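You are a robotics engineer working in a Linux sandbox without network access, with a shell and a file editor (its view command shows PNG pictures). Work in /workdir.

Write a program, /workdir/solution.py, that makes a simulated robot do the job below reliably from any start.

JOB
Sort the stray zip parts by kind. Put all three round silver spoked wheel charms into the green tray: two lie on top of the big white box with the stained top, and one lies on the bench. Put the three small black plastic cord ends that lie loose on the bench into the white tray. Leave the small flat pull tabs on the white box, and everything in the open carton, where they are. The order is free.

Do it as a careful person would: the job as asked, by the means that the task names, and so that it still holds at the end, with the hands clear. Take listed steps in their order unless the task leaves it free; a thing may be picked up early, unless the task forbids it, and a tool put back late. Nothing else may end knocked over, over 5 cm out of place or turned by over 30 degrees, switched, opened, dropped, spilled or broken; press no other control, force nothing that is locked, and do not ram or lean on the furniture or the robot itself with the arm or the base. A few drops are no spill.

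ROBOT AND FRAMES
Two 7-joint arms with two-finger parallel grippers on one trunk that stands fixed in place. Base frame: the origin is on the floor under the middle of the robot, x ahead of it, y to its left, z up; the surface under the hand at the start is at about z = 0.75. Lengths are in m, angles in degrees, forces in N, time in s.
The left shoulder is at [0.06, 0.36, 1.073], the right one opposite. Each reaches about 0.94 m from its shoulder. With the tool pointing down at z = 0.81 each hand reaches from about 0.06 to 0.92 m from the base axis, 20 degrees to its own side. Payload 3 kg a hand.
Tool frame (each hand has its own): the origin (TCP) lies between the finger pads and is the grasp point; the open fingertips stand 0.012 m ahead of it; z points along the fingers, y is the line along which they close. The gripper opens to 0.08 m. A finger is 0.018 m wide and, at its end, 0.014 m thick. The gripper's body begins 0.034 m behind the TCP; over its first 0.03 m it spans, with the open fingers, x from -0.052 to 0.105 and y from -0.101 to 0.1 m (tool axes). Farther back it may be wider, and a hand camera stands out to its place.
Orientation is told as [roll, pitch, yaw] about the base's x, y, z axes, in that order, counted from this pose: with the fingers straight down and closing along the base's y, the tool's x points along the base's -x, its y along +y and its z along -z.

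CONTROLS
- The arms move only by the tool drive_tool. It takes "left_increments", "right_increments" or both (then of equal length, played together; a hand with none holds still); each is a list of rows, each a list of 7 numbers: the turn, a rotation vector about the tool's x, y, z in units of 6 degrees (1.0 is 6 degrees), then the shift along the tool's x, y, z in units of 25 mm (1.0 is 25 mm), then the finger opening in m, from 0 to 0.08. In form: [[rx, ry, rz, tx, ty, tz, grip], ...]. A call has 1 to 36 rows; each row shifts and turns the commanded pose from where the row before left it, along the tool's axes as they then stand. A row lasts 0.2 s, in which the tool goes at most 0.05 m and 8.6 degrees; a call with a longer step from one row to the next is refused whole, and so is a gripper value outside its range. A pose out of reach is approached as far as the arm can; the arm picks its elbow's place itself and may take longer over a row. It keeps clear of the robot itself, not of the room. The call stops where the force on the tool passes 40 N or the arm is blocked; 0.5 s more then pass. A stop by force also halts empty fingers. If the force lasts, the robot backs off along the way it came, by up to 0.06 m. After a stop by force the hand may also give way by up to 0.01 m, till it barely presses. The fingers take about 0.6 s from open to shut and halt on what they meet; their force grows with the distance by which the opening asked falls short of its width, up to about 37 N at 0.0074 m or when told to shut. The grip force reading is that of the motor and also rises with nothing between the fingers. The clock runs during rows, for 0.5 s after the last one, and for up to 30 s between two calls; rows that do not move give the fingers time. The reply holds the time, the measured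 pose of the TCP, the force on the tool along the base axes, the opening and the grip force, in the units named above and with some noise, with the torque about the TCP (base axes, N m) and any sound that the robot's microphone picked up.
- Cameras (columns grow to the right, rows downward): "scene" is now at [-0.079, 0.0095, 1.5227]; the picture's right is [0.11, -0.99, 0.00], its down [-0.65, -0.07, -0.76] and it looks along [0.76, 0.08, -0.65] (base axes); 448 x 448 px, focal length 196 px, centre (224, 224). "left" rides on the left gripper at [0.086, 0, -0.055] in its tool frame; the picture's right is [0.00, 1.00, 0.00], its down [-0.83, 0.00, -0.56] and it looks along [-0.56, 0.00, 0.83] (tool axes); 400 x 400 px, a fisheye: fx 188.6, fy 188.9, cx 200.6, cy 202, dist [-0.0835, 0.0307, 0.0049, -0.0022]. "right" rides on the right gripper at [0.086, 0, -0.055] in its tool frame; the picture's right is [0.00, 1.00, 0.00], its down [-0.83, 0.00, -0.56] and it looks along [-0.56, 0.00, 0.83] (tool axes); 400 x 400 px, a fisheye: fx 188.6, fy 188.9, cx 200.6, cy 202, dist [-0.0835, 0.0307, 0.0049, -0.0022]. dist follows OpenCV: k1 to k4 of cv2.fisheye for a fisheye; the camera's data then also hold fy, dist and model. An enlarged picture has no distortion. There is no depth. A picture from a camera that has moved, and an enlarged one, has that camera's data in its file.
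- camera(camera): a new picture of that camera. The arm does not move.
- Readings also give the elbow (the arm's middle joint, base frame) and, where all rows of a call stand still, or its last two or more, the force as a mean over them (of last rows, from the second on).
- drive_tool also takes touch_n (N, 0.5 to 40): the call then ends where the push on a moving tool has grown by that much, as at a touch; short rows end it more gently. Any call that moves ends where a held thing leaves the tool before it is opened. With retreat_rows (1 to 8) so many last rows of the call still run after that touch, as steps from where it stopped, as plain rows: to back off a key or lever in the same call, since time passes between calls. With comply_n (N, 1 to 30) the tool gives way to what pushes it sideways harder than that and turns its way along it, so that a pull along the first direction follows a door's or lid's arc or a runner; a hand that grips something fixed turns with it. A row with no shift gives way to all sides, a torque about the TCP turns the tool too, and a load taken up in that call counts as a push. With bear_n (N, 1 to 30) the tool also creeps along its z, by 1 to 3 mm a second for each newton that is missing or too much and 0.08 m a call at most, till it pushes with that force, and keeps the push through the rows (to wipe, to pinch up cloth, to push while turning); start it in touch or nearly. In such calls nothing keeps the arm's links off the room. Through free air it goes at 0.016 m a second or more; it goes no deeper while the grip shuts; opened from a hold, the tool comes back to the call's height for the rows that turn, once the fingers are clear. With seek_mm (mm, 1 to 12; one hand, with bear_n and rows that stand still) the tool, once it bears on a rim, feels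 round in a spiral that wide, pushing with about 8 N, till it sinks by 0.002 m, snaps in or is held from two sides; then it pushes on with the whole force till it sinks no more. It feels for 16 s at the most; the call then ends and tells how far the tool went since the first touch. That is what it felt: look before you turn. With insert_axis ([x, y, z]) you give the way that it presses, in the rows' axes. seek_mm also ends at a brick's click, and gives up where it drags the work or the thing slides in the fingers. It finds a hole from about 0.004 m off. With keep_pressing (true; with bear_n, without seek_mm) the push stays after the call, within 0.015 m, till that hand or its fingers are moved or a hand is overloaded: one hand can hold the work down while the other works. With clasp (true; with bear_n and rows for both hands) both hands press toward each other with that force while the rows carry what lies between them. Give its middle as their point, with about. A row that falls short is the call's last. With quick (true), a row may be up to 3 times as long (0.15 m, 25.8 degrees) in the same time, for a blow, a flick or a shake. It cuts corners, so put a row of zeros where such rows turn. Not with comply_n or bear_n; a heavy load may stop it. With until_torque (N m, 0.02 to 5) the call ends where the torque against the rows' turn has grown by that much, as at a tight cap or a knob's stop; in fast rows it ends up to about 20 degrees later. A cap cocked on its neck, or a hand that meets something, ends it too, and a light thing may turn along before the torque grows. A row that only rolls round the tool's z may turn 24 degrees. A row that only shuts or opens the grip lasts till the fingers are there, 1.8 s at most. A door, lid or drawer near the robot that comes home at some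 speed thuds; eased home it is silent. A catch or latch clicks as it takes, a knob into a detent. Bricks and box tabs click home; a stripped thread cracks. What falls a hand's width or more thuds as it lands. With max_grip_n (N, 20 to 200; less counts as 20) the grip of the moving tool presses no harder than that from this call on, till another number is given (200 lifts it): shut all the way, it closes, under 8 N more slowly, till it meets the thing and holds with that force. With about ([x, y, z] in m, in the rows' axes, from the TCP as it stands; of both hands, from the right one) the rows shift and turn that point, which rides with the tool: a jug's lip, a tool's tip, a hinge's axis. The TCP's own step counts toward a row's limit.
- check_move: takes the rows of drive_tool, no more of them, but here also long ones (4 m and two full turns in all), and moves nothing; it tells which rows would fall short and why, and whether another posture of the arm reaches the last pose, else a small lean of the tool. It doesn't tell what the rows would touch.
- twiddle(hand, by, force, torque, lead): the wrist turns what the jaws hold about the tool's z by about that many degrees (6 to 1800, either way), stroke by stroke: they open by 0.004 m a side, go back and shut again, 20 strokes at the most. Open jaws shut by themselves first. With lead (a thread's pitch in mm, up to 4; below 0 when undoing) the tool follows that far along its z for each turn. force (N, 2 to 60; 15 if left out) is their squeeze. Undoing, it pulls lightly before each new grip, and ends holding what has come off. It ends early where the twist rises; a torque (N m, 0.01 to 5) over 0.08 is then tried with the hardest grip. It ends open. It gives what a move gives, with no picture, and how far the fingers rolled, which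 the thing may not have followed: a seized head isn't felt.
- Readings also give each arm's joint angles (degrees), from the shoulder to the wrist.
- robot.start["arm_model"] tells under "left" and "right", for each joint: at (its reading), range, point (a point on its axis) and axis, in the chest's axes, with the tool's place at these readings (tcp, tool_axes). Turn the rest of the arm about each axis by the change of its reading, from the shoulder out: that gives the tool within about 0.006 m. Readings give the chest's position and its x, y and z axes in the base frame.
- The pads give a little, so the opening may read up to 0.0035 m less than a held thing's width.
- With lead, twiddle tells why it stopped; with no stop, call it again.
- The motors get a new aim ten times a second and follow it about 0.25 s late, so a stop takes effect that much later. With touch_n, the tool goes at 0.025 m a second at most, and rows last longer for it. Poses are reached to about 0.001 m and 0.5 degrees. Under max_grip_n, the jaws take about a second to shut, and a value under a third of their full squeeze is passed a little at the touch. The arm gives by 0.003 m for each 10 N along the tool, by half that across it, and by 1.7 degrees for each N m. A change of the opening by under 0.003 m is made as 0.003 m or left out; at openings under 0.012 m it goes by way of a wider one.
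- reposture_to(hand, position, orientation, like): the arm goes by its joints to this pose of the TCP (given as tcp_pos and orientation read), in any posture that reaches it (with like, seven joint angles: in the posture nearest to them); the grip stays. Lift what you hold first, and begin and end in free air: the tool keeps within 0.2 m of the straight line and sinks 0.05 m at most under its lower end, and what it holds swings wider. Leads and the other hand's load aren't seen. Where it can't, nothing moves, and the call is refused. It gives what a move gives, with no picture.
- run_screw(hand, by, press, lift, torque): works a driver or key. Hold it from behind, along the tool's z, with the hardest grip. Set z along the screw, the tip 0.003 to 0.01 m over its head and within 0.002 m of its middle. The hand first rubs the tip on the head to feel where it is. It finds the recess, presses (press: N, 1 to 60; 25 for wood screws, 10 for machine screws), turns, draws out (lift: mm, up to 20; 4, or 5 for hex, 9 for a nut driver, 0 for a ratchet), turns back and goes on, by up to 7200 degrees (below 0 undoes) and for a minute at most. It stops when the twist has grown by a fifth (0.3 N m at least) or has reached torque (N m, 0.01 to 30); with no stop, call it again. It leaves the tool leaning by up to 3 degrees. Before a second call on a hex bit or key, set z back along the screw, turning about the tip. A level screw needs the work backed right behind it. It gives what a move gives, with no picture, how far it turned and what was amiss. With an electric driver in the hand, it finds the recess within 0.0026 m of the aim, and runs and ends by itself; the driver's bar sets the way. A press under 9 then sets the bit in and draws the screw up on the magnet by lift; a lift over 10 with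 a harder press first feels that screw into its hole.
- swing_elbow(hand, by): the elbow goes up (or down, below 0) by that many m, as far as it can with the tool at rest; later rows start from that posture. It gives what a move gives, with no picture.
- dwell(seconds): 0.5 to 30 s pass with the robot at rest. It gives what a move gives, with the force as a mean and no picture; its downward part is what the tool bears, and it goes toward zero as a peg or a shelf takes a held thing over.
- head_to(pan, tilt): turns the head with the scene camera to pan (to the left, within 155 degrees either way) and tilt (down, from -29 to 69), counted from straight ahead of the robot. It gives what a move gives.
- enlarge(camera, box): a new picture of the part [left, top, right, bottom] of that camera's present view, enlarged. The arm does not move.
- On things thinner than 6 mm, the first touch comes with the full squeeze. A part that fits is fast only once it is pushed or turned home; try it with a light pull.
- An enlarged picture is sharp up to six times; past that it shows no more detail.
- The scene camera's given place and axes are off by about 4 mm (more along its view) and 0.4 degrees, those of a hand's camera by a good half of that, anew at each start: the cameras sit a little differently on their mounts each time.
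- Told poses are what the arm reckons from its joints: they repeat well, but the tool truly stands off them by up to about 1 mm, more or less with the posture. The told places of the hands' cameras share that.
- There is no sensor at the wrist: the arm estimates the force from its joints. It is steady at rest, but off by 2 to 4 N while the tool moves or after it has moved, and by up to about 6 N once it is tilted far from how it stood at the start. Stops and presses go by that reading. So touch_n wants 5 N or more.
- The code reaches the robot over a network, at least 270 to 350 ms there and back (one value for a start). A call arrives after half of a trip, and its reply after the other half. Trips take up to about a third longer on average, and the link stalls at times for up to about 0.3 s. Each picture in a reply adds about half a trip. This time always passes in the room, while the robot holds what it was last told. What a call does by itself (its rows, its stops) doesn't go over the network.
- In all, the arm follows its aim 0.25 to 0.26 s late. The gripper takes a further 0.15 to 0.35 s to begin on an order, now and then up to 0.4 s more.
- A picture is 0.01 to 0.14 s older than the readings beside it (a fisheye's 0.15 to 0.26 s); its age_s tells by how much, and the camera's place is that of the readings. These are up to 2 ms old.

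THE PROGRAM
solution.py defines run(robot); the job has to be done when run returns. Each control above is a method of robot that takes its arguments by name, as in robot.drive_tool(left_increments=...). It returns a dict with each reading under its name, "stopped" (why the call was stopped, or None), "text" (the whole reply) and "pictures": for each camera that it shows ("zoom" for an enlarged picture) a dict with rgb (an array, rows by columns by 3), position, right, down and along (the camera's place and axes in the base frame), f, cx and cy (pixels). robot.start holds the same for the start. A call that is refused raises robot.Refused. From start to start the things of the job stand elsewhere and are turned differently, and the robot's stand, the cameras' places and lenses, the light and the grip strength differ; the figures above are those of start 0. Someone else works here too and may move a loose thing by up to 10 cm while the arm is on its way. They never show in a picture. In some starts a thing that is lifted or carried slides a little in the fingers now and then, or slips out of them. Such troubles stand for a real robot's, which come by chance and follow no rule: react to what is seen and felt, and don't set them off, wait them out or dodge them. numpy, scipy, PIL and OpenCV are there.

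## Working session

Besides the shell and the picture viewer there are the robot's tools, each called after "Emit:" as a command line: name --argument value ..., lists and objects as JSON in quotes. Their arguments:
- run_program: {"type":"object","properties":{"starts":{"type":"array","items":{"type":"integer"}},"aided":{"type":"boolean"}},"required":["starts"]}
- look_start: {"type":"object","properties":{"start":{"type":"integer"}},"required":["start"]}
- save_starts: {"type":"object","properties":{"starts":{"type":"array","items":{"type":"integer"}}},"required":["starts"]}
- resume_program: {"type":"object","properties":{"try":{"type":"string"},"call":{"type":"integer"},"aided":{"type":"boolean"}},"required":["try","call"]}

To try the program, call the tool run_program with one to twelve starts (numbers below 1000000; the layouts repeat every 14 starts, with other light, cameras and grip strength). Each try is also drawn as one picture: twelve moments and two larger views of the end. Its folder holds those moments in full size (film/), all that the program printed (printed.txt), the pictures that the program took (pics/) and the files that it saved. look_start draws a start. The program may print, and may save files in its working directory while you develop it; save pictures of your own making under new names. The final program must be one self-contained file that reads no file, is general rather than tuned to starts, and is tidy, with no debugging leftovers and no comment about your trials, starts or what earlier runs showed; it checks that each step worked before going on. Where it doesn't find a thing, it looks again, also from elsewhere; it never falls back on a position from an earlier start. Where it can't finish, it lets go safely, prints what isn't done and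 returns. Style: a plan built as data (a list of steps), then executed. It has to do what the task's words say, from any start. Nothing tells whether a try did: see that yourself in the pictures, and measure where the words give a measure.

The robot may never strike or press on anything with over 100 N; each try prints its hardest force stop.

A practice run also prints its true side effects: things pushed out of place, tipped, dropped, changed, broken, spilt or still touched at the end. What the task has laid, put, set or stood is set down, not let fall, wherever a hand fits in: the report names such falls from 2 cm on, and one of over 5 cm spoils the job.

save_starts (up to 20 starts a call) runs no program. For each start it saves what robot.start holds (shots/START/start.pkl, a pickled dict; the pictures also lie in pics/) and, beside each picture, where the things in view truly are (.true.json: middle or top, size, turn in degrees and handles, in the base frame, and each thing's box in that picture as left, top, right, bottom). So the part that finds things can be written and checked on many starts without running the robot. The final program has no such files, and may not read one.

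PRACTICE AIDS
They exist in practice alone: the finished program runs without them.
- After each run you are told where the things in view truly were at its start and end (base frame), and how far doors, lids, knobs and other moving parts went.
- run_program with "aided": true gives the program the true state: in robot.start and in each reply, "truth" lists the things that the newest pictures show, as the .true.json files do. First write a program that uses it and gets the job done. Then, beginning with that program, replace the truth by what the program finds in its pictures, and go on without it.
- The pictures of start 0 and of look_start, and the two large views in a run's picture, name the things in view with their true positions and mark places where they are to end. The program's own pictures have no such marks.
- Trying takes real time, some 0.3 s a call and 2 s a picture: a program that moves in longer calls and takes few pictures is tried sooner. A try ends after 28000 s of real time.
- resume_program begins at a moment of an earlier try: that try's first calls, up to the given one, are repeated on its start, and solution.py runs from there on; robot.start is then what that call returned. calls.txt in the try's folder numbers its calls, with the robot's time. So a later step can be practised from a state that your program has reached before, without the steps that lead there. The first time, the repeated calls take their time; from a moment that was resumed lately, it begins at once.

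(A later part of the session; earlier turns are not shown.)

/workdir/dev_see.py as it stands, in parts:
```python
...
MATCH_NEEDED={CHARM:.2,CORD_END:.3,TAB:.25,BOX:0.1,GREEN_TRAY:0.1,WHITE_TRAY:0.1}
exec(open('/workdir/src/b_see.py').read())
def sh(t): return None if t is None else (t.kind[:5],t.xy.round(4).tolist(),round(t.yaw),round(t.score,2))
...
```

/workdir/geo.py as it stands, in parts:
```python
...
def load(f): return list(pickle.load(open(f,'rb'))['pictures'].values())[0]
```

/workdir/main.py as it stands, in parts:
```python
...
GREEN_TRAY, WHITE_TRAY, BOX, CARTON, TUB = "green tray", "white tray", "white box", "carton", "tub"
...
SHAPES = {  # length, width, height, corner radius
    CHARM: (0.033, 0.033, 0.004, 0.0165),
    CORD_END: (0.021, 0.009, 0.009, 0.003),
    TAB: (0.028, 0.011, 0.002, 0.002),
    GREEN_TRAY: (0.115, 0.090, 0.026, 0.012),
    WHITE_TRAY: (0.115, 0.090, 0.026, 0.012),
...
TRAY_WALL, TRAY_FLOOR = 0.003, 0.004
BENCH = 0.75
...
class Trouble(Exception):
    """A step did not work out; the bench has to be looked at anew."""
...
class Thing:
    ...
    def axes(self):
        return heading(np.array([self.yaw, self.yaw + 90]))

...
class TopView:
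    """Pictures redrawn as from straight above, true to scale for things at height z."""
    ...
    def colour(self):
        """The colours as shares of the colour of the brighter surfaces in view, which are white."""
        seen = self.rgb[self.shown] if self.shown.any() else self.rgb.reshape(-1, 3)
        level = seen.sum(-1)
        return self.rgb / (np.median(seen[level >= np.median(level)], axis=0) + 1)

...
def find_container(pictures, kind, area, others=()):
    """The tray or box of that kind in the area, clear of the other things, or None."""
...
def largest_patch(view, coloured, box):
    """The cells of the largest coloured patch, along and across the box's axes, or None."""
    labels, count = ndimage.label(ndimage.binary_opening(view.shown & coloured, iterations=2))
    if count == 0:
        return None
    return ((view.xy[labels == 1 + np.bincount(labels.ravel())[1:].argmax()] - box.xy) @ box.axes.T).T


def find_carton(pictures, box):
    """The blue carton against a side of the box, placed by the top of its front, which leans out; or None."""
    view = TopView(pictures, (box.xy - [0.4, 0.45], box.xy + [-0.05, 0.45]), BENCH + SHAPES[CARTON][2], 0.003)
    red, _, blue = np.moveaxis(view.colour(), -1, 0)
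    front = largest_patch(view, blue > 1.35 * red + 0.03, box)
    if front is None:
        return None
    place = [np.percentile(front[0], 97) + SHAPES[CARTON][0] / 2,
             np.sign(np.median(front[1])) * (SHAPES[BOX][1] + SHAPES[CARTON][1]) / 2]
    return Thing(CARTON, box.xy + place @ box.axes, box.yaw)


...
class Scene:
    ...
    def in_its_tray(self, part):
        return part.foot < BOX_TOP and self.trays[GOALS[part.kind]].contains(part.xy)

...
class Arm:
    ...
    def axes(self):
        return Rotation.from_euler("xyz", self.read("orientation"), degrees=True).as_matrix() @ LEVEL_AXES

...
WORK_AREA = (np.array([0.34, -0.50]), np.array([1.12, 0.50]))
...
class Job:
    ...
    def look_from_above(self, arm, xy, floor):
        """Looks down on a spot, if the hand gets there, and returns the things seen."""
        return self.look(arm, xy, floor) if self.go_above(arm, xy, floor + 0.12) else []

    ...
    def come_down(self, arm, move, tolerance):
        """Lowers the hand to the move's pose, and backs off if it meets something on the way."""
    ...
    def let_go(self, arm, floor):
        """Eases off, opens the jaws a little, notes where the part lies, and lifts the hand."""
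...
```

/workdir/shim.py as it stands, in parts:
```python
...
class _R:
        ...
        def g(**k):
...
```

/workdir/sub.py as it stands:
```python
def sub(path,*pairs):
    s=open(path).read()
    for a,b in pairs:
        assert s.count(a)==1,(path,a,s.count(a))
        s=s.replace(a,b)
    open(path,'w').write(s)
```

```bash
cd /workdir && cat src/e_job.py; cat build.sh; cat shim.py
```

```text
# ---------------------------------------------------------------------------------------- moving

GRIP_FORCE, MOST_ROWS = 25, 36
LOOK_FROM, CARRY, HOVER, RELEASE_GAP = 0.06, 0.04, 0.035, 0.005
REST = {hand: np.array([0.52, 0.3 * side, 1.28]) for hand, side in SIDES.items()}
REST_JOINTS = [7, -16, 0, 105, 0, 91, 7]
FREE_AIR = 1.0  # above everything that stands in the work area
LEVEL_AXES = np.diag([-1.0, 1.0, -1.0])  # the tool's axes at roll, pitch and yaw 0


class Arm:
    """One arm, with its latest readings and what it holds."""

    def __init__(self, robot, hand):
        self.robot, self.hand = robot, hand
        self.reading = robot.start
        self.grip = self.width
        self.load = None

    def read(self, name):
        return self.reading[f"{self.hand}_{name}"]

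    @property
    def width(self):
        return float(np.clip(self.read("grip_width"), 0, WIDEST))

    @property
    def opening(self):
        return max(self.width, self.grip)

    @property
    def axes(self):
        return Rotation.from_euler("xyz", self.read("orientation"), degrees=True).as_matrix() @ LEVEL_AXES

    @property
    def pose(self):
        at, axes = np.array(self.read("tcp_pos")), self.axes
        by_joint = bearing(at[:2] - SHOULDERS[self.hand][:2]) + SIDES[self.hand] * self.read("joint angles")[6]
        yaw = by_joint + wrap(bearing(axes[:2, 1]) - 90 - by_joint)
        return np.r_[at, yaw, np.degrees(np.arctan2(axes[:2, 2] @ heading(yaw), -axes[2, 2]))]

    def send(self, rows, **options):
        """Plays rows and returns why they were stopped, or None. Notices a load that has slipped out."""
        increments = {f"{self.hand}_increments": rows}
        self.reading = self.robot.drive_tool(**increments, max_grip_n=GRIP_FORCE, **options)
        if self.load and self.width < 0.5 * min(self.load.width, SHAPES[self.load.part.kind][1]):
            kind, self.load = self.load.part.kind, None
            raise Trouble(f"the {kind} slipped out of the {self.hand} hand")
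        return self.reading["stopped"]

    def rows_through(self, track):
        """The rows that lead from the present pose through poses that lie close together."""
        rows, last, axes = [], self.pose, self.axes
        for pose in track:
            turn = Rotation.from_matrix(axes.T @ tool_axes(pose)).as_rotvec(degrees=True)
            turn *= min(1, 8.5 / (length(turn) + 1e-9))
            rows.append(np.r_[turn / 6, (pose - last)[:3] @ axes / 0.025, self.grip].tolist())
            last, axes = pose, axes @ Rotation.from_rotvec(turn, degrees=True).as_matrix()
        return rows

    def drive(self, poses, stride=0.035, **options):
        """Goes through the poses in straight lines; returns why it was stopped, or None."""
        track = [self.pose]
        for goal in poses:
            step = goal - track[-1]
            count = int(max(length(step[:3]) / stride, length(step[3:]) / 7.6)) + 1
            track.extend(np.linspace(track[-1], goal, count + 1)[1:])
        for first in range(1, len(track), MOST_ROWS):
            leg = track[first:first + MOST_ROWS]
            stopped = self.send(self.rows_through(leg), **options)
            if stopped or length((self.pose - leg[-1])[:3]) > 0.012:
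                return stopped or "stopped short of where it was sent"
        return None

    def go(self, *poses, stride=0.035):
        """Goes through the poses, and makes sure that it has arrived."""
        for _ in range(3):
            stopped = self.drive(poses, stride)
            if stopped:
                raise Trouble(f"the {self.hand} arm was {stopped}")
            miss = self.pose - poses[-1]
            if length(miss[:3]) < 0.003 and length(miss[3:]) < 2:
                return
            poses = poses[-1:]
        raise Trouble(f"the {self.hand} arm did not get where it was sent")

    def lower_onto(self, pose):
        """Sinks toward the pose until it touches; returns by how much it stands higher than the pose."""
        if not self.drive([pose + 0.005 * UP], 0.005, touch_n=8):
            if not self.drive([pose - 0.005 * UP], 0.001, touch_n=5):
                self.drive([pose])
        return self.pose[2] - pose[2]

    def raise_elbow(self):
        """Swings the elbow back over the line from shoulder to wrist, where it keeps clear of walls and things."""
        wrist = self.pose[:3] - WRIST_BEHIND * self.axes[:, 2] - SHOULDERS[self.hand]
        sideways = (self.read("elbow") - SHOULDERS[self.hand])[:2] @ heading(bearing(wrist) + 90)
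        if abs(sideways) > 0.045:
            self.reading = self.robot.swing_elbow(hand=self.hand, by=0.2)

    def rest(self):
        """Takes the hand up and out of the way, with the arm in its plainest posture."""
        pose = self.pose
        if length(pose[:3] - REST[self.hand]) < 0.02:
            return
        if pose[2] < FREE_AIR - 0.02:
            inward = 0.05 * heading(bearing(SHOULDERS[self.hand] - pose[:3]))
            self.drive([pose + HOVER * UP, np.r_[pose[:2] + inward, FREE_AIR, pose[3:]]])
        if self.pose[2] < FREE_AIR - 0.05:
            raise Trouble(f"the {self.hand} hand did not get up into free air")
        self.reading = self.robot.reposture_to(hand=self.hand, position=REST[self.hand].tolist(),
                                               orientation=[0, 0, 0], like=REST_JOINTS)
        if length(self.pose[:3] - REST[self.hand]) > 0.02:
            raise Trouble(f"the {self.hand} arm did not get out of the way")

    def set_jaws(self, opening):
        self.grip = float(opening)
        self.send([[0.0] * 6 + [self.grip]] * 2)

    def picture(self):
        picture = self.robot.camera(camera=self.hand)["pictures"][self.hand]
        return {**picture, "hand": (self.axes, self.width, bool(self.load))}


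# ---------------------------------------------------------------------------------------- the job

WORK_AREA = (np.array([0.34, -0.50]), np.array([1.12, 0.50]))
NEAR_AREA = (np.array([0.34, -0.50]), np.array([0.84, 0.50]))
CLOSE_UPS = [(0.54, 0.0), (0.54, -0.31), (0.54, 0.31), (0.90, -0.16), (0.90, 0.17)]
HEAD_POSES = [(0, 43), (12, 50), (-12, 36)]
BOX_SPOTS = [(-0.04, 0.06), (0.06, 0.06), (0.06, -0.06), (-0.04, -0.06)]  # in the axes of the box
BENCH_SPOTS = [(0.44, 0.3), (0.62, 0.3), (0.62, 0.1), (0.44, 0.1)]  # on the left; mirrored for the right
MOST_ROUNDS = 14


@dataclass
class Step:
    """One line of the plan: `action` names the method of Job that carries it out."""
    action: str
    hand: str
    part: Thing


def nearer_hand(xy):
    return "left" if xy[1] > 0 else "right"


class Job:
    def __init__(self, robot):
        self.robot = robot
        self.arms = {hand: Arm(robot, hand) for hand in SIDES}
        self.scene = None
        self.misses = []

    # ------------------------------------------------------------------ looking

    def survey(self, head_pose):
        """Finds everything anew with the head camera, and with the hands' cameras what it does not show."""
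        for arm in self.arms.values():
            arm.rest()
        pictures = self.head_pictures(*head_pose)
        box = find_container(pictures, BOX, WORK_AREA)
        carton = box and find_carton(pictures, box)
        green = carton and find_container(pictures, GREEN_TRAY, NEAR_AREA, [box, carton])
        white = green and find_container(pictures, WHITE_TRAY, NEAR_AREA, [box, carton, green])
        if not white:
            raise Trouble("the box, the carton and the two trays are not all to be seen")
        self.scene = Scene(box, carton, {GREEN_TRAY: green, WHITE_TRAY: white}, find_tub(pictures, box, carton),
                           misses=self.misses)
        self.scene.follow(self.scene.find_on_box(pictures) + self.scene.find_on_bench(pictures, NEAR_AREA))
        if self.scene.strays():
            self.inspect_box()
        else:
            self.search()

    def inspect_box(self):
        """Places the box, and with it the carton, more exactly than the distant head camera can."""
        scene, arm = self.scene, self.use(nearer_hand(self.scene.box.xy))
        if self.go_above(arm, scene.box.xy, BOX_TOP + 0.17):
            pictures = [arm.picture()]
            box = refit(pictures, scene.box, 0.055)
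            if box.score > MATCH_NEEDED[BOX]:
                scene.move_box(box)
            scene.follow(scene.find_on_box(pictures))

    def all_found(self):
        return all(self.scene.count(kind) == PARTS_OF_A_KIND for kind in GOALS)

    def head_pictures(self, pan, tilt):
        """Enlarged pictures that cover the work area, then the whole view."""
        self.robot.head_to(pan=pan, tilt=tilt)
        whole = self.robot.camera(camera="scene")["pictures"]["scene"]
        pictures = []
        for spot in CLOSE_UPS:
            point = np.array([*spot, BENCH + 0.03])
            col, row, _ = project(whole, point)
            half = 0.2 * whole["f"] / ((point - whole["position"]) @ whole["along"])
            box = np.clip([col - half, row - half, col + half, row + half], 0, len(whole["rgb"]))
            pictures.append(self.robot.enlarge(camera="scene", box=box.astype(int).tolist())["pictures"]["zoom"])
        return pictures + [whole]

    def search(self):
        """Looks into the trays, over the box and over the bench from close by, until every part is found."""
        scene = self.scene
        spots = [(tray.xy, BENCH) for tray in scene.trays.values()]
        spots += [(scene.box.xy + np.array(spot) @ scene.box.axes, BOX_TOP) for spot in BOX_SPOTS]
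        spots += [(np.array(spot) * [1, side], BENCH) for side in SIDES.values() for spot in BENCH_SPOTS]
        for xy, floor in spots:
            if not self.all_found():
                self.look_from_above(self.use(nearer_hand(xy)), xy, floor)

    def look_from_above(self, arm, xy, floor):
        """Looks down on a spot, if the hand gets there, and returns the things seen."""
        return self.look(arm, xy, floor) if self.go_above(arm, xy, floor + 0.12) else []

    def look_before(self, arm, target, move):
        """Takes the hand close before the pose of a move, and returns the things seen round its target."""
        if arm.load:
            if not self.go_above(arm, target.xy, move.pose[2] + CARRY, move.pose):
                return []
        else:
            arm.grip = move.opening
            view = backed_off(move.pose, LOOK_FROM)
            self.travel(arm, view + lift_needed(self.scene, arm.hand, view, arm.opening, None) * UP)
        return self.look(arm, target.xy, target.foot)

    def look(self, arm, xy, floor):
        """Brings the scene up to date round a spot of the bench or box; returns the things seen."""
        scene, pictures = self.scene, [arm.picture()]
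        if floor == BOX_TOP:
            return scene.follow(scene.find_on_box(pictures))
        seen = []
        for kind, tray in scene.trays.items():
            if length(tray.xy - xy) < 0.02:
                others = [scene.box, scene.carton, *(other for other in scene.trays.values() if other is not tray)]
                found = find_container(pictures, kind, around(tray.xy, 0.19), others)
                if found:
                    tray.xy, tray.yaw = found.xy, found.yaw
                    seen.append(tray)
        return seen + scene.follow(scene.find_on_bench(pictures, around(xy, 0.15)))

    def aim(self, arm, target, planner):
        """Brings the hand before the target and looks, until the target is seen where a planned move expects it."""
        move = planner()
        for _ in range(5):
            expected = target.xy
            from_close = move and target in self.look_before(arm, target, move)
            if not from_close and target not in self.look_from_above(arm, target.xy, target.foot):
                raise Trouble(f"the {target.kind} is not where it was")
            move = planner()
            if not move:
                raise Trouble(f"the {arm.hand} hand has no clear way to the {target.kind}")
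            if length(target.xy - expected) < (0.01 if from_close else 0.003):
                return move
        raise Trouble(f"the {target.kind} is seen in another place each time")

    # ------------------------------------------------------------------ getting about

    def travel(self, arm, goal):
        arm.raise_elbow()
        arm.go(*plan_route(self.scene, arm.hand, arm.pose, goal, arm.opening, arm.load))

    def go_above(self, arm, xy, z, like=None):
        """Takes the hand's camera over a spot, with the hand turned much like a given pose; tells if it could."""
        like = np.r_[arm.pose[:4], -10] if like is None else like
        view = plan_view(self.scene, arm.hand, xy, z, like, arm.opening, arm.load)
        if view:
            self.travel(arm, view.pose)
        return bool(view)

    def use(self, hand):
        """The arm of that hand, once the other one is out of its way."""
        for other in self.arms.values():
            if other.hand != hand:
                other.rest()
        return self.arms[hand]

    def come_down(self, arm, move, tolerance):
        """Lowers the hand to the move's pose, and backs off if it meets something on the way."""
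        above = move.pose + HOVER * UP
        if not arm.load:
            arm.grip = move.opening
        if length((arm.pose - above)[3:]) > 15:
            self.travel(arm, above)
        else:
            arm.go(above)
        high = arm.lower_onto(move.pose)
        if high > tolerance:
            arm.go(arm.pose + HOVER * UP)
            raise Trouble(f"the {arm.hand} hand met something {high * 1000:.0f} mm above its aim")

    # ------------------------------------------------------------------ the plan's actions

    def slide_closer(self, hand, charm):
        arm = self.use(hand)

        def grasp():
            return plan_grasp(self.scene, hand, charm, arm.pose[3])

        for _ in range(5):
            move = self.aim(arm, charm, lambda: grasp() or plan_slide(self.scene, hand, charm, arm.pose[3]))
            if move.shift is None:
                return
            self.come_down(arm, move, 0.003)
            pressing = np.r_[move.pose[:2], arm.pose[2] - 0.0015, move.pose[3:]]
            arm.drive([pressing, pressing + np.r_[move.shift, 0, 0, 0]], 0.004)
            arm.go(arm.pose + HOVER * UP)
            charm.xy = charm.xy + move.shift
        raise Trouble("the wheel charm does not come within reach")

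    def pick_up(self, hand, part):
        arm = self.use(hand)
        for tray in self.scene.trays.values():
            if tray.outline_distance(part.xy) < 0.055:  # its rim may be in the fingers' way
                self.look_from_above(arm, tray.xy, BENCH)
        move = self.aim(arm, part, lambda: plan_grasp(self.scene, hand, part, arm.pose[3]))
        self.misses.append(move.pose)
        self.come_down(arm, move, 0.7 * SHAPES[part.kind][2])
        arm.set_jaws(0)
        long, wide = SHAPES[part.kind][:2]
        if not wide - 0.004 < arm.width < long + 0.003:
            arm.set_jaws(move.opening)
            arm.go(arm.pose + HOVER * UP)
            raise Trouble(f"the jaws did not close on the {part.kind}")
        arm.load = load_of(part, arm.pose, arm.width)
        self.scene.parts.remove(part)
        arm.go(arm.pose + HOVER * UP, stride=0.012)
        self.misses.pop()

    def put_in_tray(self, hand, part):
        arm, tray = self.arms[hand], self.scene.trays[GOALS[part.kind]]
        move = self.aim(arm, tray, lambda: plan_release(self.scene, hand, arm.load, tray, arm.pose[3]))
        self.come_down(arm, move, 0.015)
        self.let_go(arm, BENCH + TRAY_FLOOR)

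    def put_on_bench(self, hand, part):
        arm = self.arms[hand]
        move = plan_release(self.scene, hand, arm.load, None, arm.pose[3])
        if not move:
            raise Trouble(f"there is no free spot on the bench for the {part.kind}")
        self.travel(arm, move.pose + HOVER * UP)
        self.come_down(arm, move, 0.03)
        self.let_go(arm, BENCH)

    def let_go(self, arm, floor):
        """Eases off, opens the jaws a little, notes where the part lies, and lifts the hand."""
        load, arm.load = arm.load, None
        arm.drive([arm.pose + 0.002 * UP])
        arm.set_jaws(load.width + RELEASE_GAP)
        load.part.xy, load.part.foot = placed(arm.pose, load.points).mean(0)[:2], floor
        self.scene.parts.append(load.part)
        arm.go(arm.pose + (HOVER + 0.01) * UP, stride=0.015)

    # ------------------------------------------------------------------ planning and running

    def steps_for(self, part):
        """The steps that take one part to its tray, or to where the other hand gets it, and whether they seem doable."""
        scene, choices = self.scene, []
        for hand in SIDES:
            actions, move = ["pick_up"], plan_grasp(scene, hand, part, 0)
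            if not move and part.foot == BOX_TOP:
                actions, move = ["slide_closer", "pick_up"], plan_slide(scene, hand, part, 0)
            if not move:
                choices.append((np.inf, hand != nearer_hand(part.xy), hand, actions + ["put_in_tray"]))
                continue
            load = load_of(part, move.pose, SHAPES[part.kind][1])
            release = plan_release(scene, hand, load, scene.trays[GOALS[part.kind]], move.pose[3])
            cost = move.cost + 20 * len(actions) + (release.cost if release else 100)
            choices.append((cost, False, hand, actions + ["put_in_tray" if release else "put_on_bench"]))
        cost, _, hand, actions = min(choices)
        return [Step(action, hand, part) for action in actions], np.isfinite(cost)

    def make_plan(self):
        """The list of steps: charms first, as any side of them can be pinched; near before far; doubtful ones last."""
        strays = sorted(self.scene.strays(), key=lambda part: (part.kind != CHARM, part.foot, part.xy[0]))
        chains = sorted(map(self.steps_for, strays), key=lambda chain: not chain[1])
        return [step for steps, _ in chains for step in steps]

    def execute(self, plan):
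        for step in plan:
            print(f"{step.action}: {step.part.kind}, {step.hand} hand")
            getattr(self, step.action)(step.hand, step.part)

    def attempt(self, action, *arguments):
        """Carries out an action; tells what went wrong, and returns whether it went well."""
        try:
            action(*arguments)
        except (Trouble, self.robot.Refused) as trouble:
            print(trouble)
            return False
        return True

    def put_down_here(self, arm):
        arm.drive([np.r_[arm.pose[:2], BENCH, arm.pose[3:]]], 0.003, touch_n=6)
        self.let_go(arm, BENCH)

    def empty_hands(self):
        """Sets down whatever is still held: on free bench or, failing that, right below the hand."""
        for arm in self.arms.values():
            if arm.load:
                self.attempt(self.put_on_bench, arm.hand, arm.load.part)
            if arm.load:
                self.attempt(self.put_down_here, arm)

    def left_to_do(self):
        """For each kind that is not all in its tray, how many are lacking."""
        sorted_parts = [part.kind for part in self.scene.parts if self.scene.in_its_tray(part)] if self.scene else []
        return {kind: PARTS_OF_A_KIND - sorted_parts.count(kind) for kind in GOALS
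                if sorted_parts.count(kind) < PARTS_OF_A_KIND}

    def run(self):
        idle_rounds = 0
        for number in range(MOST_ROUNDS):
            plan = self.make_plan() if self.attempt(self.survey, HEAD_POSES[number % len(HEAD_POSES)]) else []
            idle_rounds = 0 if plan else idle_rounds + 1
            if not self.left_to_do() or idle_rounds == len(HEAD_POSES):
                break
            self.attempt(self.execute, plan)
            self.empty_hands()
        for arm in self.arms.values():
            self.attempt(arm.rest)
        for kind, count in self.left_to_do().items():
            print(f"not done: {count} of the {kind}s not seen in the {GOALS[kind]}")
        if not self.left_to_do():
            print("done: the charms are in the green tray and the cord ends in the white tray")


def run(robot):
    Job(robot).run()
#!/bin/bash
cd /workdir; cat src/[a-e]_*.py > main.py
if [ "$1" = final ]; then cp main.py solution.py; else cat main.py shim.py > solution.py; fi


# ---- DEV SHIM
import pickle as _pk, time as _tm
_LOG=[]; _T={}; _W0=_tm.time()
def _sh(t): return (t.kind[:5]+t.kind[-1],*np.round(t.xy,4).tolist(),round(t.yaw),round(t.foot,3),round(t.score,2))
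class _R:
    def __init__(s,r): s.r=r; s.start=r.start; s.Refused=r.Refused; s.last=r.start; s.n=0
    def __getattr__(s,n):
        f=getattr(s.r,n)
        def g(**k):
            t0=_tm.time(); o=f(**k); s.last=o; s.n+=1; dt=_tm.time()-t0
            if dt>8: print('   SLOW',n,round(dt))
            if dt>150 or _tm.time()-_W0>1500: print('WALL ABORT'); raise SystemExit
            if n in('drive_tool','swing_elbow','reposture_to'):
                h=k.get('hand') or ('left' if 'left_increments' in k else 'right')
                print('   #%d t%.1f'%(s.n,o['time']),h[0],len(k[h+'_increments']) if n=='drive_tool' else n[:5],'T' if 'touch_n' in k else '-',o[h+'_tcp_pos'],o[h+'_orientation'],'w',o[h+'_grip_width'],'F',o[h+'_wrist_force'],'e',round(o[h+'_elbow'][1],3),'q',[round(x) for x in o[h+'_joint angles']],(o['stopped'] or '').replace('the force on the tool changed by as much as was asked','touch')[:70].split(';')[0])
            if n in('camera','enlarge'): _T.setdefault('acc',[]).extend(o.get('truth') or [])
            return o
        return g
_hp=Job.head_pictures
def _hp2(s,*a):
    _T['acc']=[]; p=_hp(s,*a); _LOG.append(dict(kind='survey',pictures=p,truth=_T['acc'],n=s.robot.n)); return p
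Job.head_pictures=_hp2
_sv=Job.survey
def _sv2(s,a):
    t=_tm.process_time(); _sv(s,a); print('  SURVEY %.1fs'%(_tm.process_time()-t),[_sh(t) for t in s.scene.things()[:4]]); print('   parts',[_sh(t) for t in s.scene.parts]); print('   tabs',[_sh(t)[1:] for t in s.scene.tabs])
Job.survey=_sv2
_pic=Arm.picture
def _pic2(s):
    _T['acc']=[]; p=_pic(s); _LOG.append(dict(kind='hand',hand=s.hand,pictures=[p],truth=_T['acc'],n=s.robot.n,pose=s.pose)); return p
Arm.picture=_pic2
_lk=Job.look
def _lk2(s,arm,xy,floor):
    import copy
    sc=_pk.dumps([(t.kind,t.xy,t.yaw,t.foot) for t in s.scene.things()])
    t=_tm.process_time(); r=_lk(s,arm,xy,floor); _LOG[-1].update(xy=xy,floor=floor,scene=sc)
    print('  LOOK #%d %.1fs'%(s.robot.n,_tm.process_time()-t),np.round(xy,4),[_sh(t) for t in r]); return r
Job.look=_lk2
_cd=Job.come_down
def _cd2(s,arm,move,tol):
    print('  MOVE',np.round(move.pose,4).tolist(),round(move.opening,4),round(move.cost,2),move.shift); return _cd(s,arm,move,tol)
Job.come_down=_cd2
def run(robot):
    try: Job(_R(robot)).run()
    finally: _pk.dump(_LOG,open('log.pkl','wb')); print('CPU',round(_tm.process_time()),'WALL',round(_tm.time()-_W0)); print(' '*3000)
```

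```bash
cd /workdir && ls runs/013_start44 runs/013_start44/film; cat tr.sh; for s in 44 52 54; do echo == $s; grep -n -E "slipped|SURVEY|parts|left the tool|pick_up|put_" runs/013_start$s/printed.txt | cut -c1-330; done
```

```text
runs/013_start44:
calls.txt
film
film.png
log.pkl
pics
printed.txt
solution.py

runs/013_start44/film:
00_0s.png
01_24s.png
02_61s.png
03_80s.png
04_99s.png
05_122s.png
06_158s.png
07_198s.png
08_234s.png
09_279s.png
10_354s.png
11_396s.png
#!/bin/bash
# context before each trouble
grep -B${2:-5} -E "^the " "$1/printed.txt" | sed -E 's/, /,/g; s/ F \[[^]]*\]//; s/ +$//' | cut -c1-${3:-200}
== 44
4:  SURVEY 12.4s [('whitex', 0.8707, -0.0483, -3, 0.75, 0.57), ('carton', 0.8682, -0.3386, -3, 0.75, 1.0), ('greeny', 0.5685, 0.124, 5, 0.75, 0.96), ('whitey', 0.6055, -0.1565, 6, 0.75, 0.92)]
5:   parts [('cord d', 0.5518, -0.0476, -171, 0.75, 0.74), ('cord d', 0.6494, -0.079, 169, 0.75, 0.72), ('cord d', 0.6191, -0.0105, 175, 0.75, 0.71), ('wheelm', 0.7691, -0.122, 0, 0.84, 0.67), ('wheelm', 0.5719, 0.0294, 0, 0.75, 0.62), ('wheelm', 0.9207, -0.0716, 0, 0.84, 0.58)]
7:pick_up: wheel charm, left hand
19:put_in_tray: wheel charm, left hand
30:pick_up: wheel charm, right hand
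41:put_in_tray: wheel charm, right hand
51:pick_up: wheel charm, right hand
61:put_in_tray: wheel charm, right hand
62:   #56 t150.2 r 19 - [0.5492, 0.1945, 0.8159] [0.0, 32.0, 110.4] w 0.0247 F [-0.9, -1.9, -0.1] e -0.094 q [52, 74, 8, 38, -33, 90, -48] stopped in row 19 (right hand): the held thing left the tool
63:the right arm was stopped in row 19 (right hand): the held thing left the tool; the commanded pose is now the measured one
65:the wheel charm slipped out of the right hand
70:  SURVEY 12.7s [('whitex', 0.8697, -0.0483, -3, 0.75, 0.55), ('carton', 0.865, -0.3385, -3, 0.75, 1.0), ('greeny', 0.5695, 0.1225, 5, 0.75, 0.94), ('whitey', 0.608, -0.1575, 6, 0.75, 0.91)]
71:   parts [('cord d', 0.5542, -0.0482, -170, 0.75, 0.75), ('cord d', 0.6521, -0.0798, 170, 0.75, 0.73), ('cord d', 0.6217, -0.0111, 175, 0.75, 0.71), ('wheelm', 0.5541, 0.2129, 0, 0.75, 0.67), ('wheelm', 0.6005, 0.1266, 0, 0.754, 0.66), ('wheelm', 0.5409, 0.1208, 0, 0.754, 0.63)]
73:pick_up: wheel charm, right hand
86:put_in_tray: wheel charm, right hand
96:pick_up: cord end, left hand
109:put_in_tray: cord end, left hand
123:pick_up: cord end, right hand
134:put_in_tray: cord end, right hand
144:pick_up: cord end, left hand
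157:put_in_tray: cord end, left hand
170:  SURVEY 11.4s [('whitex', 0.8688, -0.0642, -4, 0.75, 0.88), ('carton', 0.8642, -0.3544, -4, 0.75, 1.0), ('greeny', 0.567, 0.1235, 5, 0.75, 0.95), ('whitey', 0.6045, -0.156, 6, 0.75, 0.92)]
171:   parts [('cord d', 0.5753, -0.1627, -163, 0.754, 0.75), ('cord d', 0.6375, -0.1513, 171, 0.754, 0.69), ('wheelm', 0.5648, 0.1449, 0, 0.754, 0.68), ('wheelm', 0.5997, 0.1292, 0, 0.754, 0.68), ('cord d', 0.6124, -0.1786, 111, 0.754, 0.64), ('wheelm', 0.539, 0.1227, 0, 0.754, 0.63)]
== 52
4:  SURVEY 12.4s [('whitex', 0.8697, -0.0993, -3, 0.75, 0.57), ('carton', 0.8691, -0.3897, -3, 0.75, 1.0), ('greeny', 0.525, 0.25, -53, 0.75, 0.93), ('whitey', 0.6195, -0.089, -54, 0.75, 0.86)]
5:   parts [('cord d', 0.5535, 0.0219, 163, 0.75, 0.75), ('cord d', 0.6172, -0.1896, 148, 0.75, 0.73), ('cord d', 0.5086, -0.0138, 139, 0.75, 0.73), ('wheelm', 0.82, -0.01, 0, 0.84, 0.64), ('wheelm', 0.8914, -0.0905, 0, 0.84, 0.6), ('wheelm', 0.4952, -0.1791, 0, 0.75, 0.55)]
7:pick_up: wheel charm, left hand
18:put_in_tray: wheel charm, left hand
31:pick_up: wheel charm, left hand
40:put_in_tray: wheel charm, left hand
41:   #38 t107.3 l 16 - [0.6599, 0.124, 0.8371] [0.1, -7.7, -51.3] w 0.0053 F [-1.0, 1.0, -0.5] e 0.311 q [7, 34, 14, 111, -8, 30, -26] stopped in row 11 (left hand): the held thing left the tool
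42:the wheel charm slipped out of the left hand
47:  SURVEY 11.7s [('whitex', 0.8697, -0.0993, -3, 0.75, 0.57), ('carton', 0.8692, -0.3897, -3, 0.75, 1.0), ('greeny', 0.526, 0.249, -53, 0.75, 0.93), ('whitey', 0.6195, -0.09, -54, 0.75, 0.88)]
48:   parts [('cord d', 0.5539, 0.0214, 165, 0.75, 0.75), ('cord d', 0.6175, -0.1902, 148, 0.75, 0.73), ('cord d', 0.5089, -0.0142, 142, 0.75, 0.71), ('wheelm', 0.5094, 0.2768, 0, 0.754, 0.7), ('wheelm', 0.6734, 0.1139, 0, 0.75, 0.64), ('wheelm', 0.8908, -0.0902, 0, 0.84, 0.63)]
50:pick_up: wheel charm, right hand
61:put_in_tray: wheel charm, right hand
65:   #61 t172.4 r 3 - [0.5497, 0.2179, 0.8028] [-0.2, 0.3, 126.0] w 0.0216 F [0.3, 0.6, 0.0] e -0.146 q [39, 59, 16, 68, -18, 55, -68] stopped in row 3 (right hand): the held thing left the tool
66:the right arm was stopped in row 3 (right hand): the held thing left the tool; the commanded pose is now the measured one
68:the wheel charm slipped out of the right hand
73:  SURVEY 14.3s [('whitex', 0.8697, -0.0993, -3, 0.75, 0.57), ('carton', 0.8691, -0.3897, -3, 0.75, 1.0), ('greeny', 0.5245, 0.25, -53, 0.75, 0.94), ('whitey', 0.6185, -0.089, -54, 0.75, 0.88)]
74:   parts [('cord d', 0.5526, 0.0222, 164, 0.75, 0.75), ('cord d', 0.6168, -0.1891, 148, 0.75, 0.72), ('cord d', 0.5084, -0.0133, 140, 0.75, 0.71), ('wheelm', 0.5242, 0.2484, 0, 0.754, 0.69), ('wheelm', 0.5079, 0.2772, 0, 0.754, 0.67), ('wheelm', 0.8923, -0.0893, 0, 0.84, 0.61)]
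76:pick_up: wheel charm, right hand
86:put_in_tray: wheel charm, right hand
97:pick_up: cord end, left hand
110:put_in_tray: cord end, left hand
122:pick_up: cord end, left hand
131:put_in_tray: cord end, left hand
141:pick_up: cord end, right hand
154:put_in_tray: cord end, right hand
166:  SURVEY 11.2s [('whitex', 0.8638, -0.0892, -2, 0.75, 0.88), ('carton', 0.8659, -0.3795, -2, 0.75, 1.0), ('greeny', 0.525, 0.25, -53, 0.75, 0.94), ('whitey', 0.6205, -0.089, -55, 0.75, 0.89)]
167:   parts [('cord d', 0.6108, -0.0939, 170, 0.754, 0.72), ('cord d', 0.6407, -0.1106, 147, 0.754, 0.71), ('cord d', 0.6054, -0.0608, 147, 0.754, 0.7), ('wheelm', 0.5446, 0.2182, 0, 0.754, 0.67), ('wheelm', 0.5229, 0.2485, 0, 0.754, 0.66), ('wheelm', 0.5089, 0.277, 0, 0.754, 0.64)]
== 54
4:  SURVEY 12.6s [('whitex', 0.9207, -0.0983, -2, 0.75, 0.64), ('carton', 0.9184, -0.3885, -2, 0.75, 1.0), ('greeny', 0.6035, 0.166, 11, 0.75, 0.96), ('whitey', 0.5655, -0.3, 11, 0.75, 0.91)]
5:   parts [('cord d', 0.7, -0.1328, -165, 0.75, 0.73), ('cord d', 0.5752, 0.0784, 62, 0.75, 0.72), ('wheelm', 0.6006, -0.076, 0, 0.75, 0.7), ('cord d', 0.6923, -0.2015, 175, 0.75, 0.69), ('wheelm', 0.8643, 0.0296, 0, 0.84, 0.58), ('wheelm', 0.9027, -0.1615, 0, 0.84, 0.58)]
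7:pick_up: wheel charm, right hand
16:put_in_tray: wheel charm, right hand
27:pick_up: wheel charm, left hand
38:put_in_tray: wheel charm, left hand
48:pick_up: wheel charm, right hand
59:put_in_tray: wheel charm, right hand
60:   #54 t134.0 r 22 - [0.5694, 0.2125, 0.8168] [0.2, 24.0, 122.2] w 0.0 F [-0.2, -1.5, 0.9] e -0.105 q [49, 70, 11, 44, -33, 78, -58] stopped in row 22 (right hand): the held thing left the tool
61:the wheel charm slipped out of the right hand
65:  SURVEY 12.5s [('whitex', 0.9207, -0.0973, -2, 0.75, 0.64), ('carton', 0.9661, -0.3896, -2, 0.75, 1.0), ('greeny', 0.6055, 0.167, 12, 0.75, 0.92), ('whitey', 0.567, -0.2985, 11, 0.75, 0.91)]
66:   parts [('cord d', 0.7006, -0.1321, -168, 0.75, 0.73), ('cord d', 0.5763, 0.0789, 64, 0.75, 0.72), ('cord d', 0.6931, -0.2008, 173, 0.75, 0.72), ('wheelm', 0.6362, 0.1717, 0, 0.754, 0.68), ('wheelm', 0.567, 0.2417, 0, 0.75, 0.65), ('wheelm', 0.5708, 0.1608, 0, 0.754, 0.53)]
68:pick_up: wheel charm, left hand
80:put_in_tray: wheel charm, left hand
90:pick_up: cord end, right hand
103:put_in_tray: cord end, right hand
114:pick_up: cord end, right hand
123:put_in_tray: cord end, right hand
133:pick_up: cord end, right hand
142:put_in_tray: cord end, right hand
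154:  SURVEY 12.4s [('whitex', 0.9288, -0.0992, -2, 0.75, 0.85), ('carton', 0.9278, -0.3894, -2, 0.75, 1.0), ('greeny', 0.6025, 0.165, 11, 0.75, 0.93), ('whitey', 0.5655, -0.3, 11, 0.75, 0.91)]
155:   parts [('cord d', 0.5343, -0.3079, 171, 0.754, 0.71), ('wheelm', 0.6366, 0.1705, 0, 0.754, 0.7), ('wheelm', 0.6045, 0.1461, 0, 0.754, 0.7), ('cord d', 0.5657, -0.2935, 93, 0.754, 0.68), ('cord d', 0.605, -0.3009, -155, 0.754, 0.67), ('wheelm', 0.5689, 0.1591, 0, 0.754, 0.57)]
```

```bash
cd /workdir && for s in 45 54; do echo == $s; grep -n -E "SURVEY|parts" runs/013_start$s/printed.txt | tail -2 | cut -c1-430; done; ls runs/ | tail -30
```

```text
== 45
146:  SURVEY 12.5s [('whitex', 0.8608, -0.0462, -4, 0.75, 0.88), ('carton', 0.8577, -0.3365, -4, 0.75, 1.0), ('greeny', 0.4935, 0.305, -49, 0.75, 0.94), ('whitey', 0.495, -0.0875, -91, 0.75, 0.94)]
147:   parts [('cord d', 0.5159, -0.0864, -169, 0.754, 0.74), ('wheelm', 0.475, 0.3317, 0, 0.754, 0.69), ('cord d', 0.4995, -0.0563, 110, 0.754, 0.69), ('cord d', 0.4932, -0.1139, 68, 0.754, 0.67), ('wheelm', 0.4827, 0.2936, 0, 0.754, 0.63), ('wheelm', 0.5127, 0.2855, 0, 0.754, 0.62)]
== 54
154:  SURVEY 12.4s [('whitex', 0.9288, -0.0992, -2, 0.75, 0.85), ('carton', 0.9278, -0.3894, -2, 0.75, 1.0), ('greeny', 0.6025, 0.165, 11, 0.75, 0.93), ('whitey', 0.5655, -0.3, 11, 0.75, 0.91)]
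155:   parts [('cord d', 0.5343, -0.3079, 171, 0.754, 0.71), ('wheelm', 0.6366, 0.1705, 0, 0.754, 0.7), ('wheelm', 0.6045, 0.1461, 0, 0.754, 0.7), ('cord d', 0.5657, -0.2935, 93, 0.754, 0.68), ('cord d', 0.605, -0.3009, -155, 0.754, 0.67), ('wheelm', 0.5689, 0.1591, 0, 0.754, 0.57)]
011_start3
011_start4
011_start5
011_start7
011_start8
011_start9
012_start29
012_start30
012_start31
012_start32
012_start33
012_start34
012_start35
012_start36
012_start38
012_start39
012_start40
012_start41
013_start42
013_start44
013_start45
013_start46
013_start47
013_start48
013_start49
013_start50
013_start51
013_start52
013_start54
013_start62
```

```bash
cd /workdir && cat t13.py; cat v.py; grep -h SURVEY runs/01[23]*/printed.txt | sed -E "s/.*\('whitex', ([^,]*), ([^,]*),.*'carton', ([^,]*), ([^,]*),.*/\1 \2 \3 \4/" | awk '{printf "%s %s d=%.3f\n",$1,$2,$3-$1}' | sort -t= -k2 -n | sed -n '1,5p;$p' ; for r in runs/01[23]*; do grep -h SURVEY $r/printed.txt | sed -E "s/.*\('whitex', ([^,]*), ([^,]*),.*'carton', ([^,]*), ([^,]*),.*/\1 \2 \3 \4/" | awk -v r=$r 'BEGIN{printf "%s: ",r}{printf "%.3f ",$3-$1}END{print ""}'; done
```

```text
from t8 import *
from dev_plan import SHIFT
def one(d):
    L=pickle.load(open(d,'rb')); P=L[0]['pictures']; s=int(d.split('start')[1].split('/')[0])
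    box=find_container(P,BOX,WORK_AREA); tb=np.array([.871,-.049])+SHIFT.get(s%14,(0,0)); out=[]
    v=TopView(P,around(box.xy,.45),BENCH,.003); r,_,b=np.moveaxis(v.colour(),-1,0)
    for th in(1.35,1.2): out.append(np.percentile(largest_patch(v,b>th*r+.03,box)[0],1))
    v=TopView(P,around(box.xy,.45),.893,.003); r,_,b=np.moveaxis(v.colour(),-1,0)
    f=largest_patch(v,b>1.35*r+.03,box)[0]; out+=list(np.percentile(f,[90,97]))
    h=refit(L[1]['pictures'],box,.055)
    return s,np.round(out,3),((box.xy-tb)*1000).round(),round(box.score,2),((h.xy-tb)*1000).round(),round(h.score,2),h.yaw
if __name__=='__main__':
    with Pool(2) as p: R=p.map(one,[d for d in sorted(glob.glob('runs/01[0-9]_*/log.pkl'))])
    for r in R: print(*r)
    A=np.array([r[1] for r in R]); print(A.min(0),np.median(A,0),A.max(0))
import pickle,cv2,sys,numpy as np
ims=[]
for a in sys.argv[1:]:
    r,ns=a.split(':'); L=pickle.load(open('runs/'+r+'/log.pkl','rb'))
    for n in ns.split(','):
        e=[e for e in L if e['n']==int(n)][0]; ims.append(cv2.resize(e['pictures'][0]['rgb'][:,:,::-1],(400,400)))
while len(ims)%3: ims.append(0*ims[0])
cv2.imwrite('pics/v.png',np.vstack([np.hstack(ims[i:i+3]) for i in range(0,len(ims),3)]))
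0.9168 -0.0462 d=-0.009
0.8727 -0.0473 d=-0.007
0.8888 -0.0492 d=-0.007
0.8808 -0.0442 d=-0.006
0.8688 -0.0642 d=-0.005
0.8728 -0.0442 d=0.067
runs/012_start29: 0.054 0.056 
runs/012_start30: 0.056 0.054 0.055 
runs/012_start31: 0.050 0.052 
runs/012_start32: 0.061 0.058 
runs/012_start33: 0.053 0.067 
runs/012_start34: 0.056 0.057 0.056 0.056 
runs/012_start35: 0.053 0.056 
runs/012_start36: 0.052 0.053 
runs/012_start38: 0.058 0.053 
runs/012_start39: 0.056 0.058 
runs/012_start40: 0.054 0.057 
runs/012_start41: 0.054 0.057 
runs/013_start42: -0.004 -0.002 
runs/013_start44: -0.003 -0.005 -0.005 
runs/013_start45: -0.003 -0.003 
runs/013_start46: -0.005 -0.009 
runs/013_start47: -0.007 -0.007 
runs/013_start48: -0.004 -0.004 
runs/013_start49: -0.005 -0.006 
runs/013_start50: -0.003 -0.001 
runs/013_start51: -0.002 -0.001 
runs/013_start52: -0.001 -0.001 -0.001 0.002 
runs/013_start54: -0.002 0.045 -0.001 
runs/013_start62: -0.005 -0.004 
```

```bash
cd /workdir && cat t8.py | head -12; cat > t16.py <<'E'
from t8 import *
L=[e for e in pickle.load(open('runs/013_start54/log.pkl','rb')) if e['kind']=='survey']
ims=[]
for e in L:
    P=e['pictures']
    box=find_container(P,BOX,WORK_AREA); c=find_carton(P,box); print(box,c)
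    view = TopView(P, (box.xy - [0.4, 0.45], box.xy + [-0.05, 0.45]), BENCH + SHAPES[CARTON][2], 0.003)
    red,_,blue=np.moveaxis(view.colour(),-1,0)
    m=blue>1.35*red+.03
    a=view.rgb.astype(np.uint8).copy(); b=a.copy(); b[m]=(255,0,0)
    ims.append(np.hstack([a,b]))
cv2.imwrite('pics/v.png',cv2.resize(np.hstack(ims)[:,:,::-1],None,fx=2,fy=2))
E
python t16.py
```

```text
import pickle,glob,sys,numpy as np
from multiprocessing import Pool
from main import *
NAME={GREEN_TRAY:'green sorting tray',WHITE_TRAY:'white sorting tray'}
def cases():
    out=[]
    for d in sorted(glob.glob('runs/0[01][0-9]_*/log.pkl')):
        if int(d[5:8])<9: continue
        L=pickle.load(open(d,'rb')); last={}
        for e in L:
            for t in e['truth']: last[t['name']]=t
            if e['kind']=='hand' and e.get('floor')==BENCH:
Thing(kind='white box', xy=array([ 0.93083973, -0.09816027]), yaw=-2.5, foot=0.75, score=0.8311700820922852) Thing(kind='carton', xy=array([ 0.92853761, -0.38833604]), yaw=-2.5, foot=0.75, score=1.0)
Thing(kind='white box', xy=array([ 0.93083973, -0.09716027]), yaw=-2.5, foot=0.75, score=0.8417649865150452) Thing(kind='carton', xy=array([ 0.97621372, -0.38941762]), yaw=-2.5, foot=0.75, score=1.0)
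Thing(kind='white box', xy=array([ 0.92883973, -0.09916027]), yaw=-2.5, foot=0.75, score=0.8470155596733093) Thing(kind='carton', xy=array([ 0.92780476, -0.38939136]), yaw=-2.5, foot=0.75, score=1.0)Traceback (most recent call last):
  File "/workdir/t16.py", line 12, in <module>
    cv2.imwrite('pics/v.png',cv2.resize(np.hstack(ims)[:,:,::-1],None,fx=2,fy=2))
                                        ~~~~~~~~~^^^^^
    return _nx.concatenate(arrs, 1, dtype=dtype, casting=casting)
           ~~~~~~~~~~~~~~~^^^^^^^^^^^^^^^^^^^^^^^^^^^^^^^^^^^^^^^
ValueError: all the input array dimensions except for the concatenation axis must match exactly, but along dimension 0, the array at index 0 has size 301 and the array at index 1 has size 300
```

View /workdir/pics/v.png

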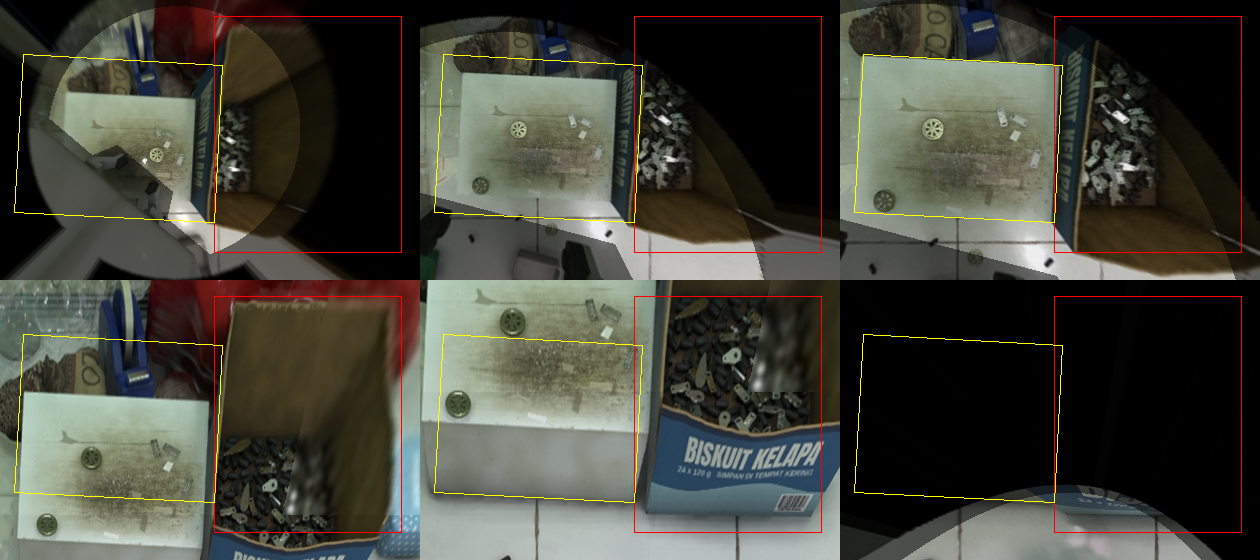

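```bash
cd /workdir && sed -i 's/ims.append(np.hstack(\[a,b\]))/ims.append(np.hstack([a[:300,:116],b[:300,:116]]))/' t16.py && python t16.py >/dev/null
```

```text
(no output)
```

View /workdir/pics/v.png

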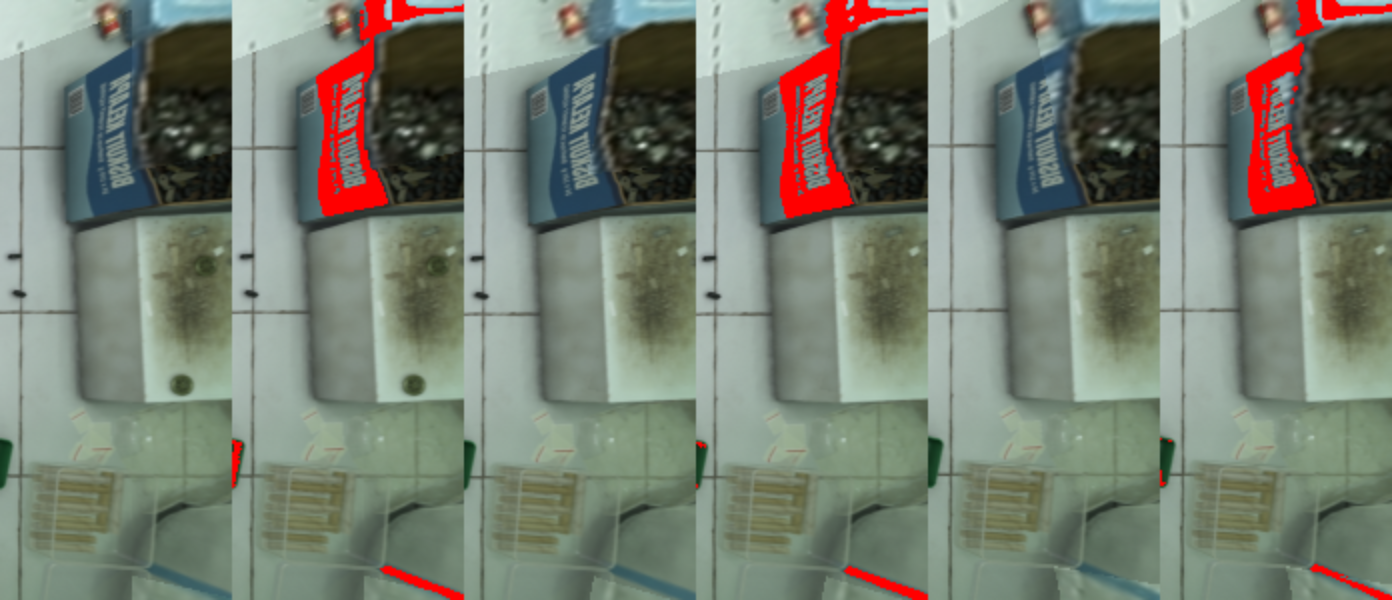

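```bash
cd /workdir && cat > t17.py <<'E'
from t8 import *
def one(d):
    out=[]
    for e in pickle.load(open(d,'rb')):
        if e['kind']!='survey': continue
        P=e['pictures']; box=find_container(P,BOX,WORK_AREA)
        if not box: out.append((d,None)); continue
        v=TopView(P,(box.xy-[.4,.45],box.xy+[-.05,.45]),.893,.003); r,_,b=np.moveaxis(v.colour(),-1,0)
        m=b>1.35*r+.03; near=np.abs((v.xy-box.xy)@box.axes[1])<0.35
        f=largest_patch(v,m,box); g=largest_patch(v,m&near,box)
        out.append((d[5:16],[np.percentile(f[0],97),np.percentile(g[0],97),np.percentile(g[0],95),np.median(g[1])]))
    return out
if __name__=='__main__':
    with Pool(2) as p: R=sum(p.map(one,sorted(glob.glob('runs/01[1-3]_*/log.pkl'))),[])
    print([r for r in R if r[1] is None]); A=np.array([r[1] for r in R if r[1]]); print(len(A)); print(np.percentile(A,[0,10,50,90,100],axis=0).round(4))
E
time python t17.py
```

```text
[]
94
[[-0.1772 -0.1772 -0.1801 -0.2059]
 [-0.1709 -0.1709 -0.174  -0.1869]
 [-0.1683 -0.1684 -0.1713 -0.1806]
 [-0.1652 -0.1654 -0.1682 -0.1759]
 [-0.0971 -0.1562 -0.1596 -0.1714]]
real	1m51.794s
user	3m25.311s
sys	0m4.177s
```

```bash
cd /workdir && cat sub.py && python - <<'E'
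from sub import sub
sub('src/b_see.py',
('''    front = largest_patch(view, blue > 1.35 * red + 0.03, box)
''','''    beside_box = np.abs((view.xy - box.xy) @ box.axes[1]) < SHAPES[BOX][1] / 2 + 0.7 * SHAPES[CARTON][1]
    front = largest_patch(view, beside_box & (blue > 1.35 * red + 0.03), box)
'''))
sub('src/e_job.py',
('''        self.let_go(arm, BENCH + TRAY_FLOOR)
''','''        self.let_go(arm, BENCH + TRAY_FLOOR)
        if part not in self.look_from_above(arm, tray.xy, BENCH) or not self.scene.in_its_tray(part):
            raise Trouble(f"the {part.kind} is not to be seen in the {tray.kind}")
'''),
('''        self.come_down(arm, move, 0.03)
        self.let_go(arm, BENCH)
''','''        self.come_down(arm, move, 0.03)
        self.let_go(arm, BENCH)
        if part not in self.look_from_above(arm, part.xy, BENCH):
            raise Trouble(f"the {part.kind} is not to be seen on the bench")
'''))
E
./build.sh; awk 'length>115{print FILENAME":"FNR": "length}' src/*.py; python -m pyflakes main.py 2>&1 | head
```

```text
def sub(path,*pairs):
    s=open(path).read()
    for a,b in pairs:
        assert s.count(a)==1,(path,a,s.count(a))
        s=s.replace(a,b)
    open(path,'w').write(s)
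src/d_plan.py:73: 120
src/d_plan.py:96: 117
src/d_plan.py:197: 117
src/d_plan.py:245: 119
src/d_plan.py:278: 119
src/d_plan.py:284: 116
src/e_job.py:243: 116
src/e_job.py:361: 121
src/e_job.py:378: 119
src/e_job.py:411: 117
python3.13: No module named pyflakes
```

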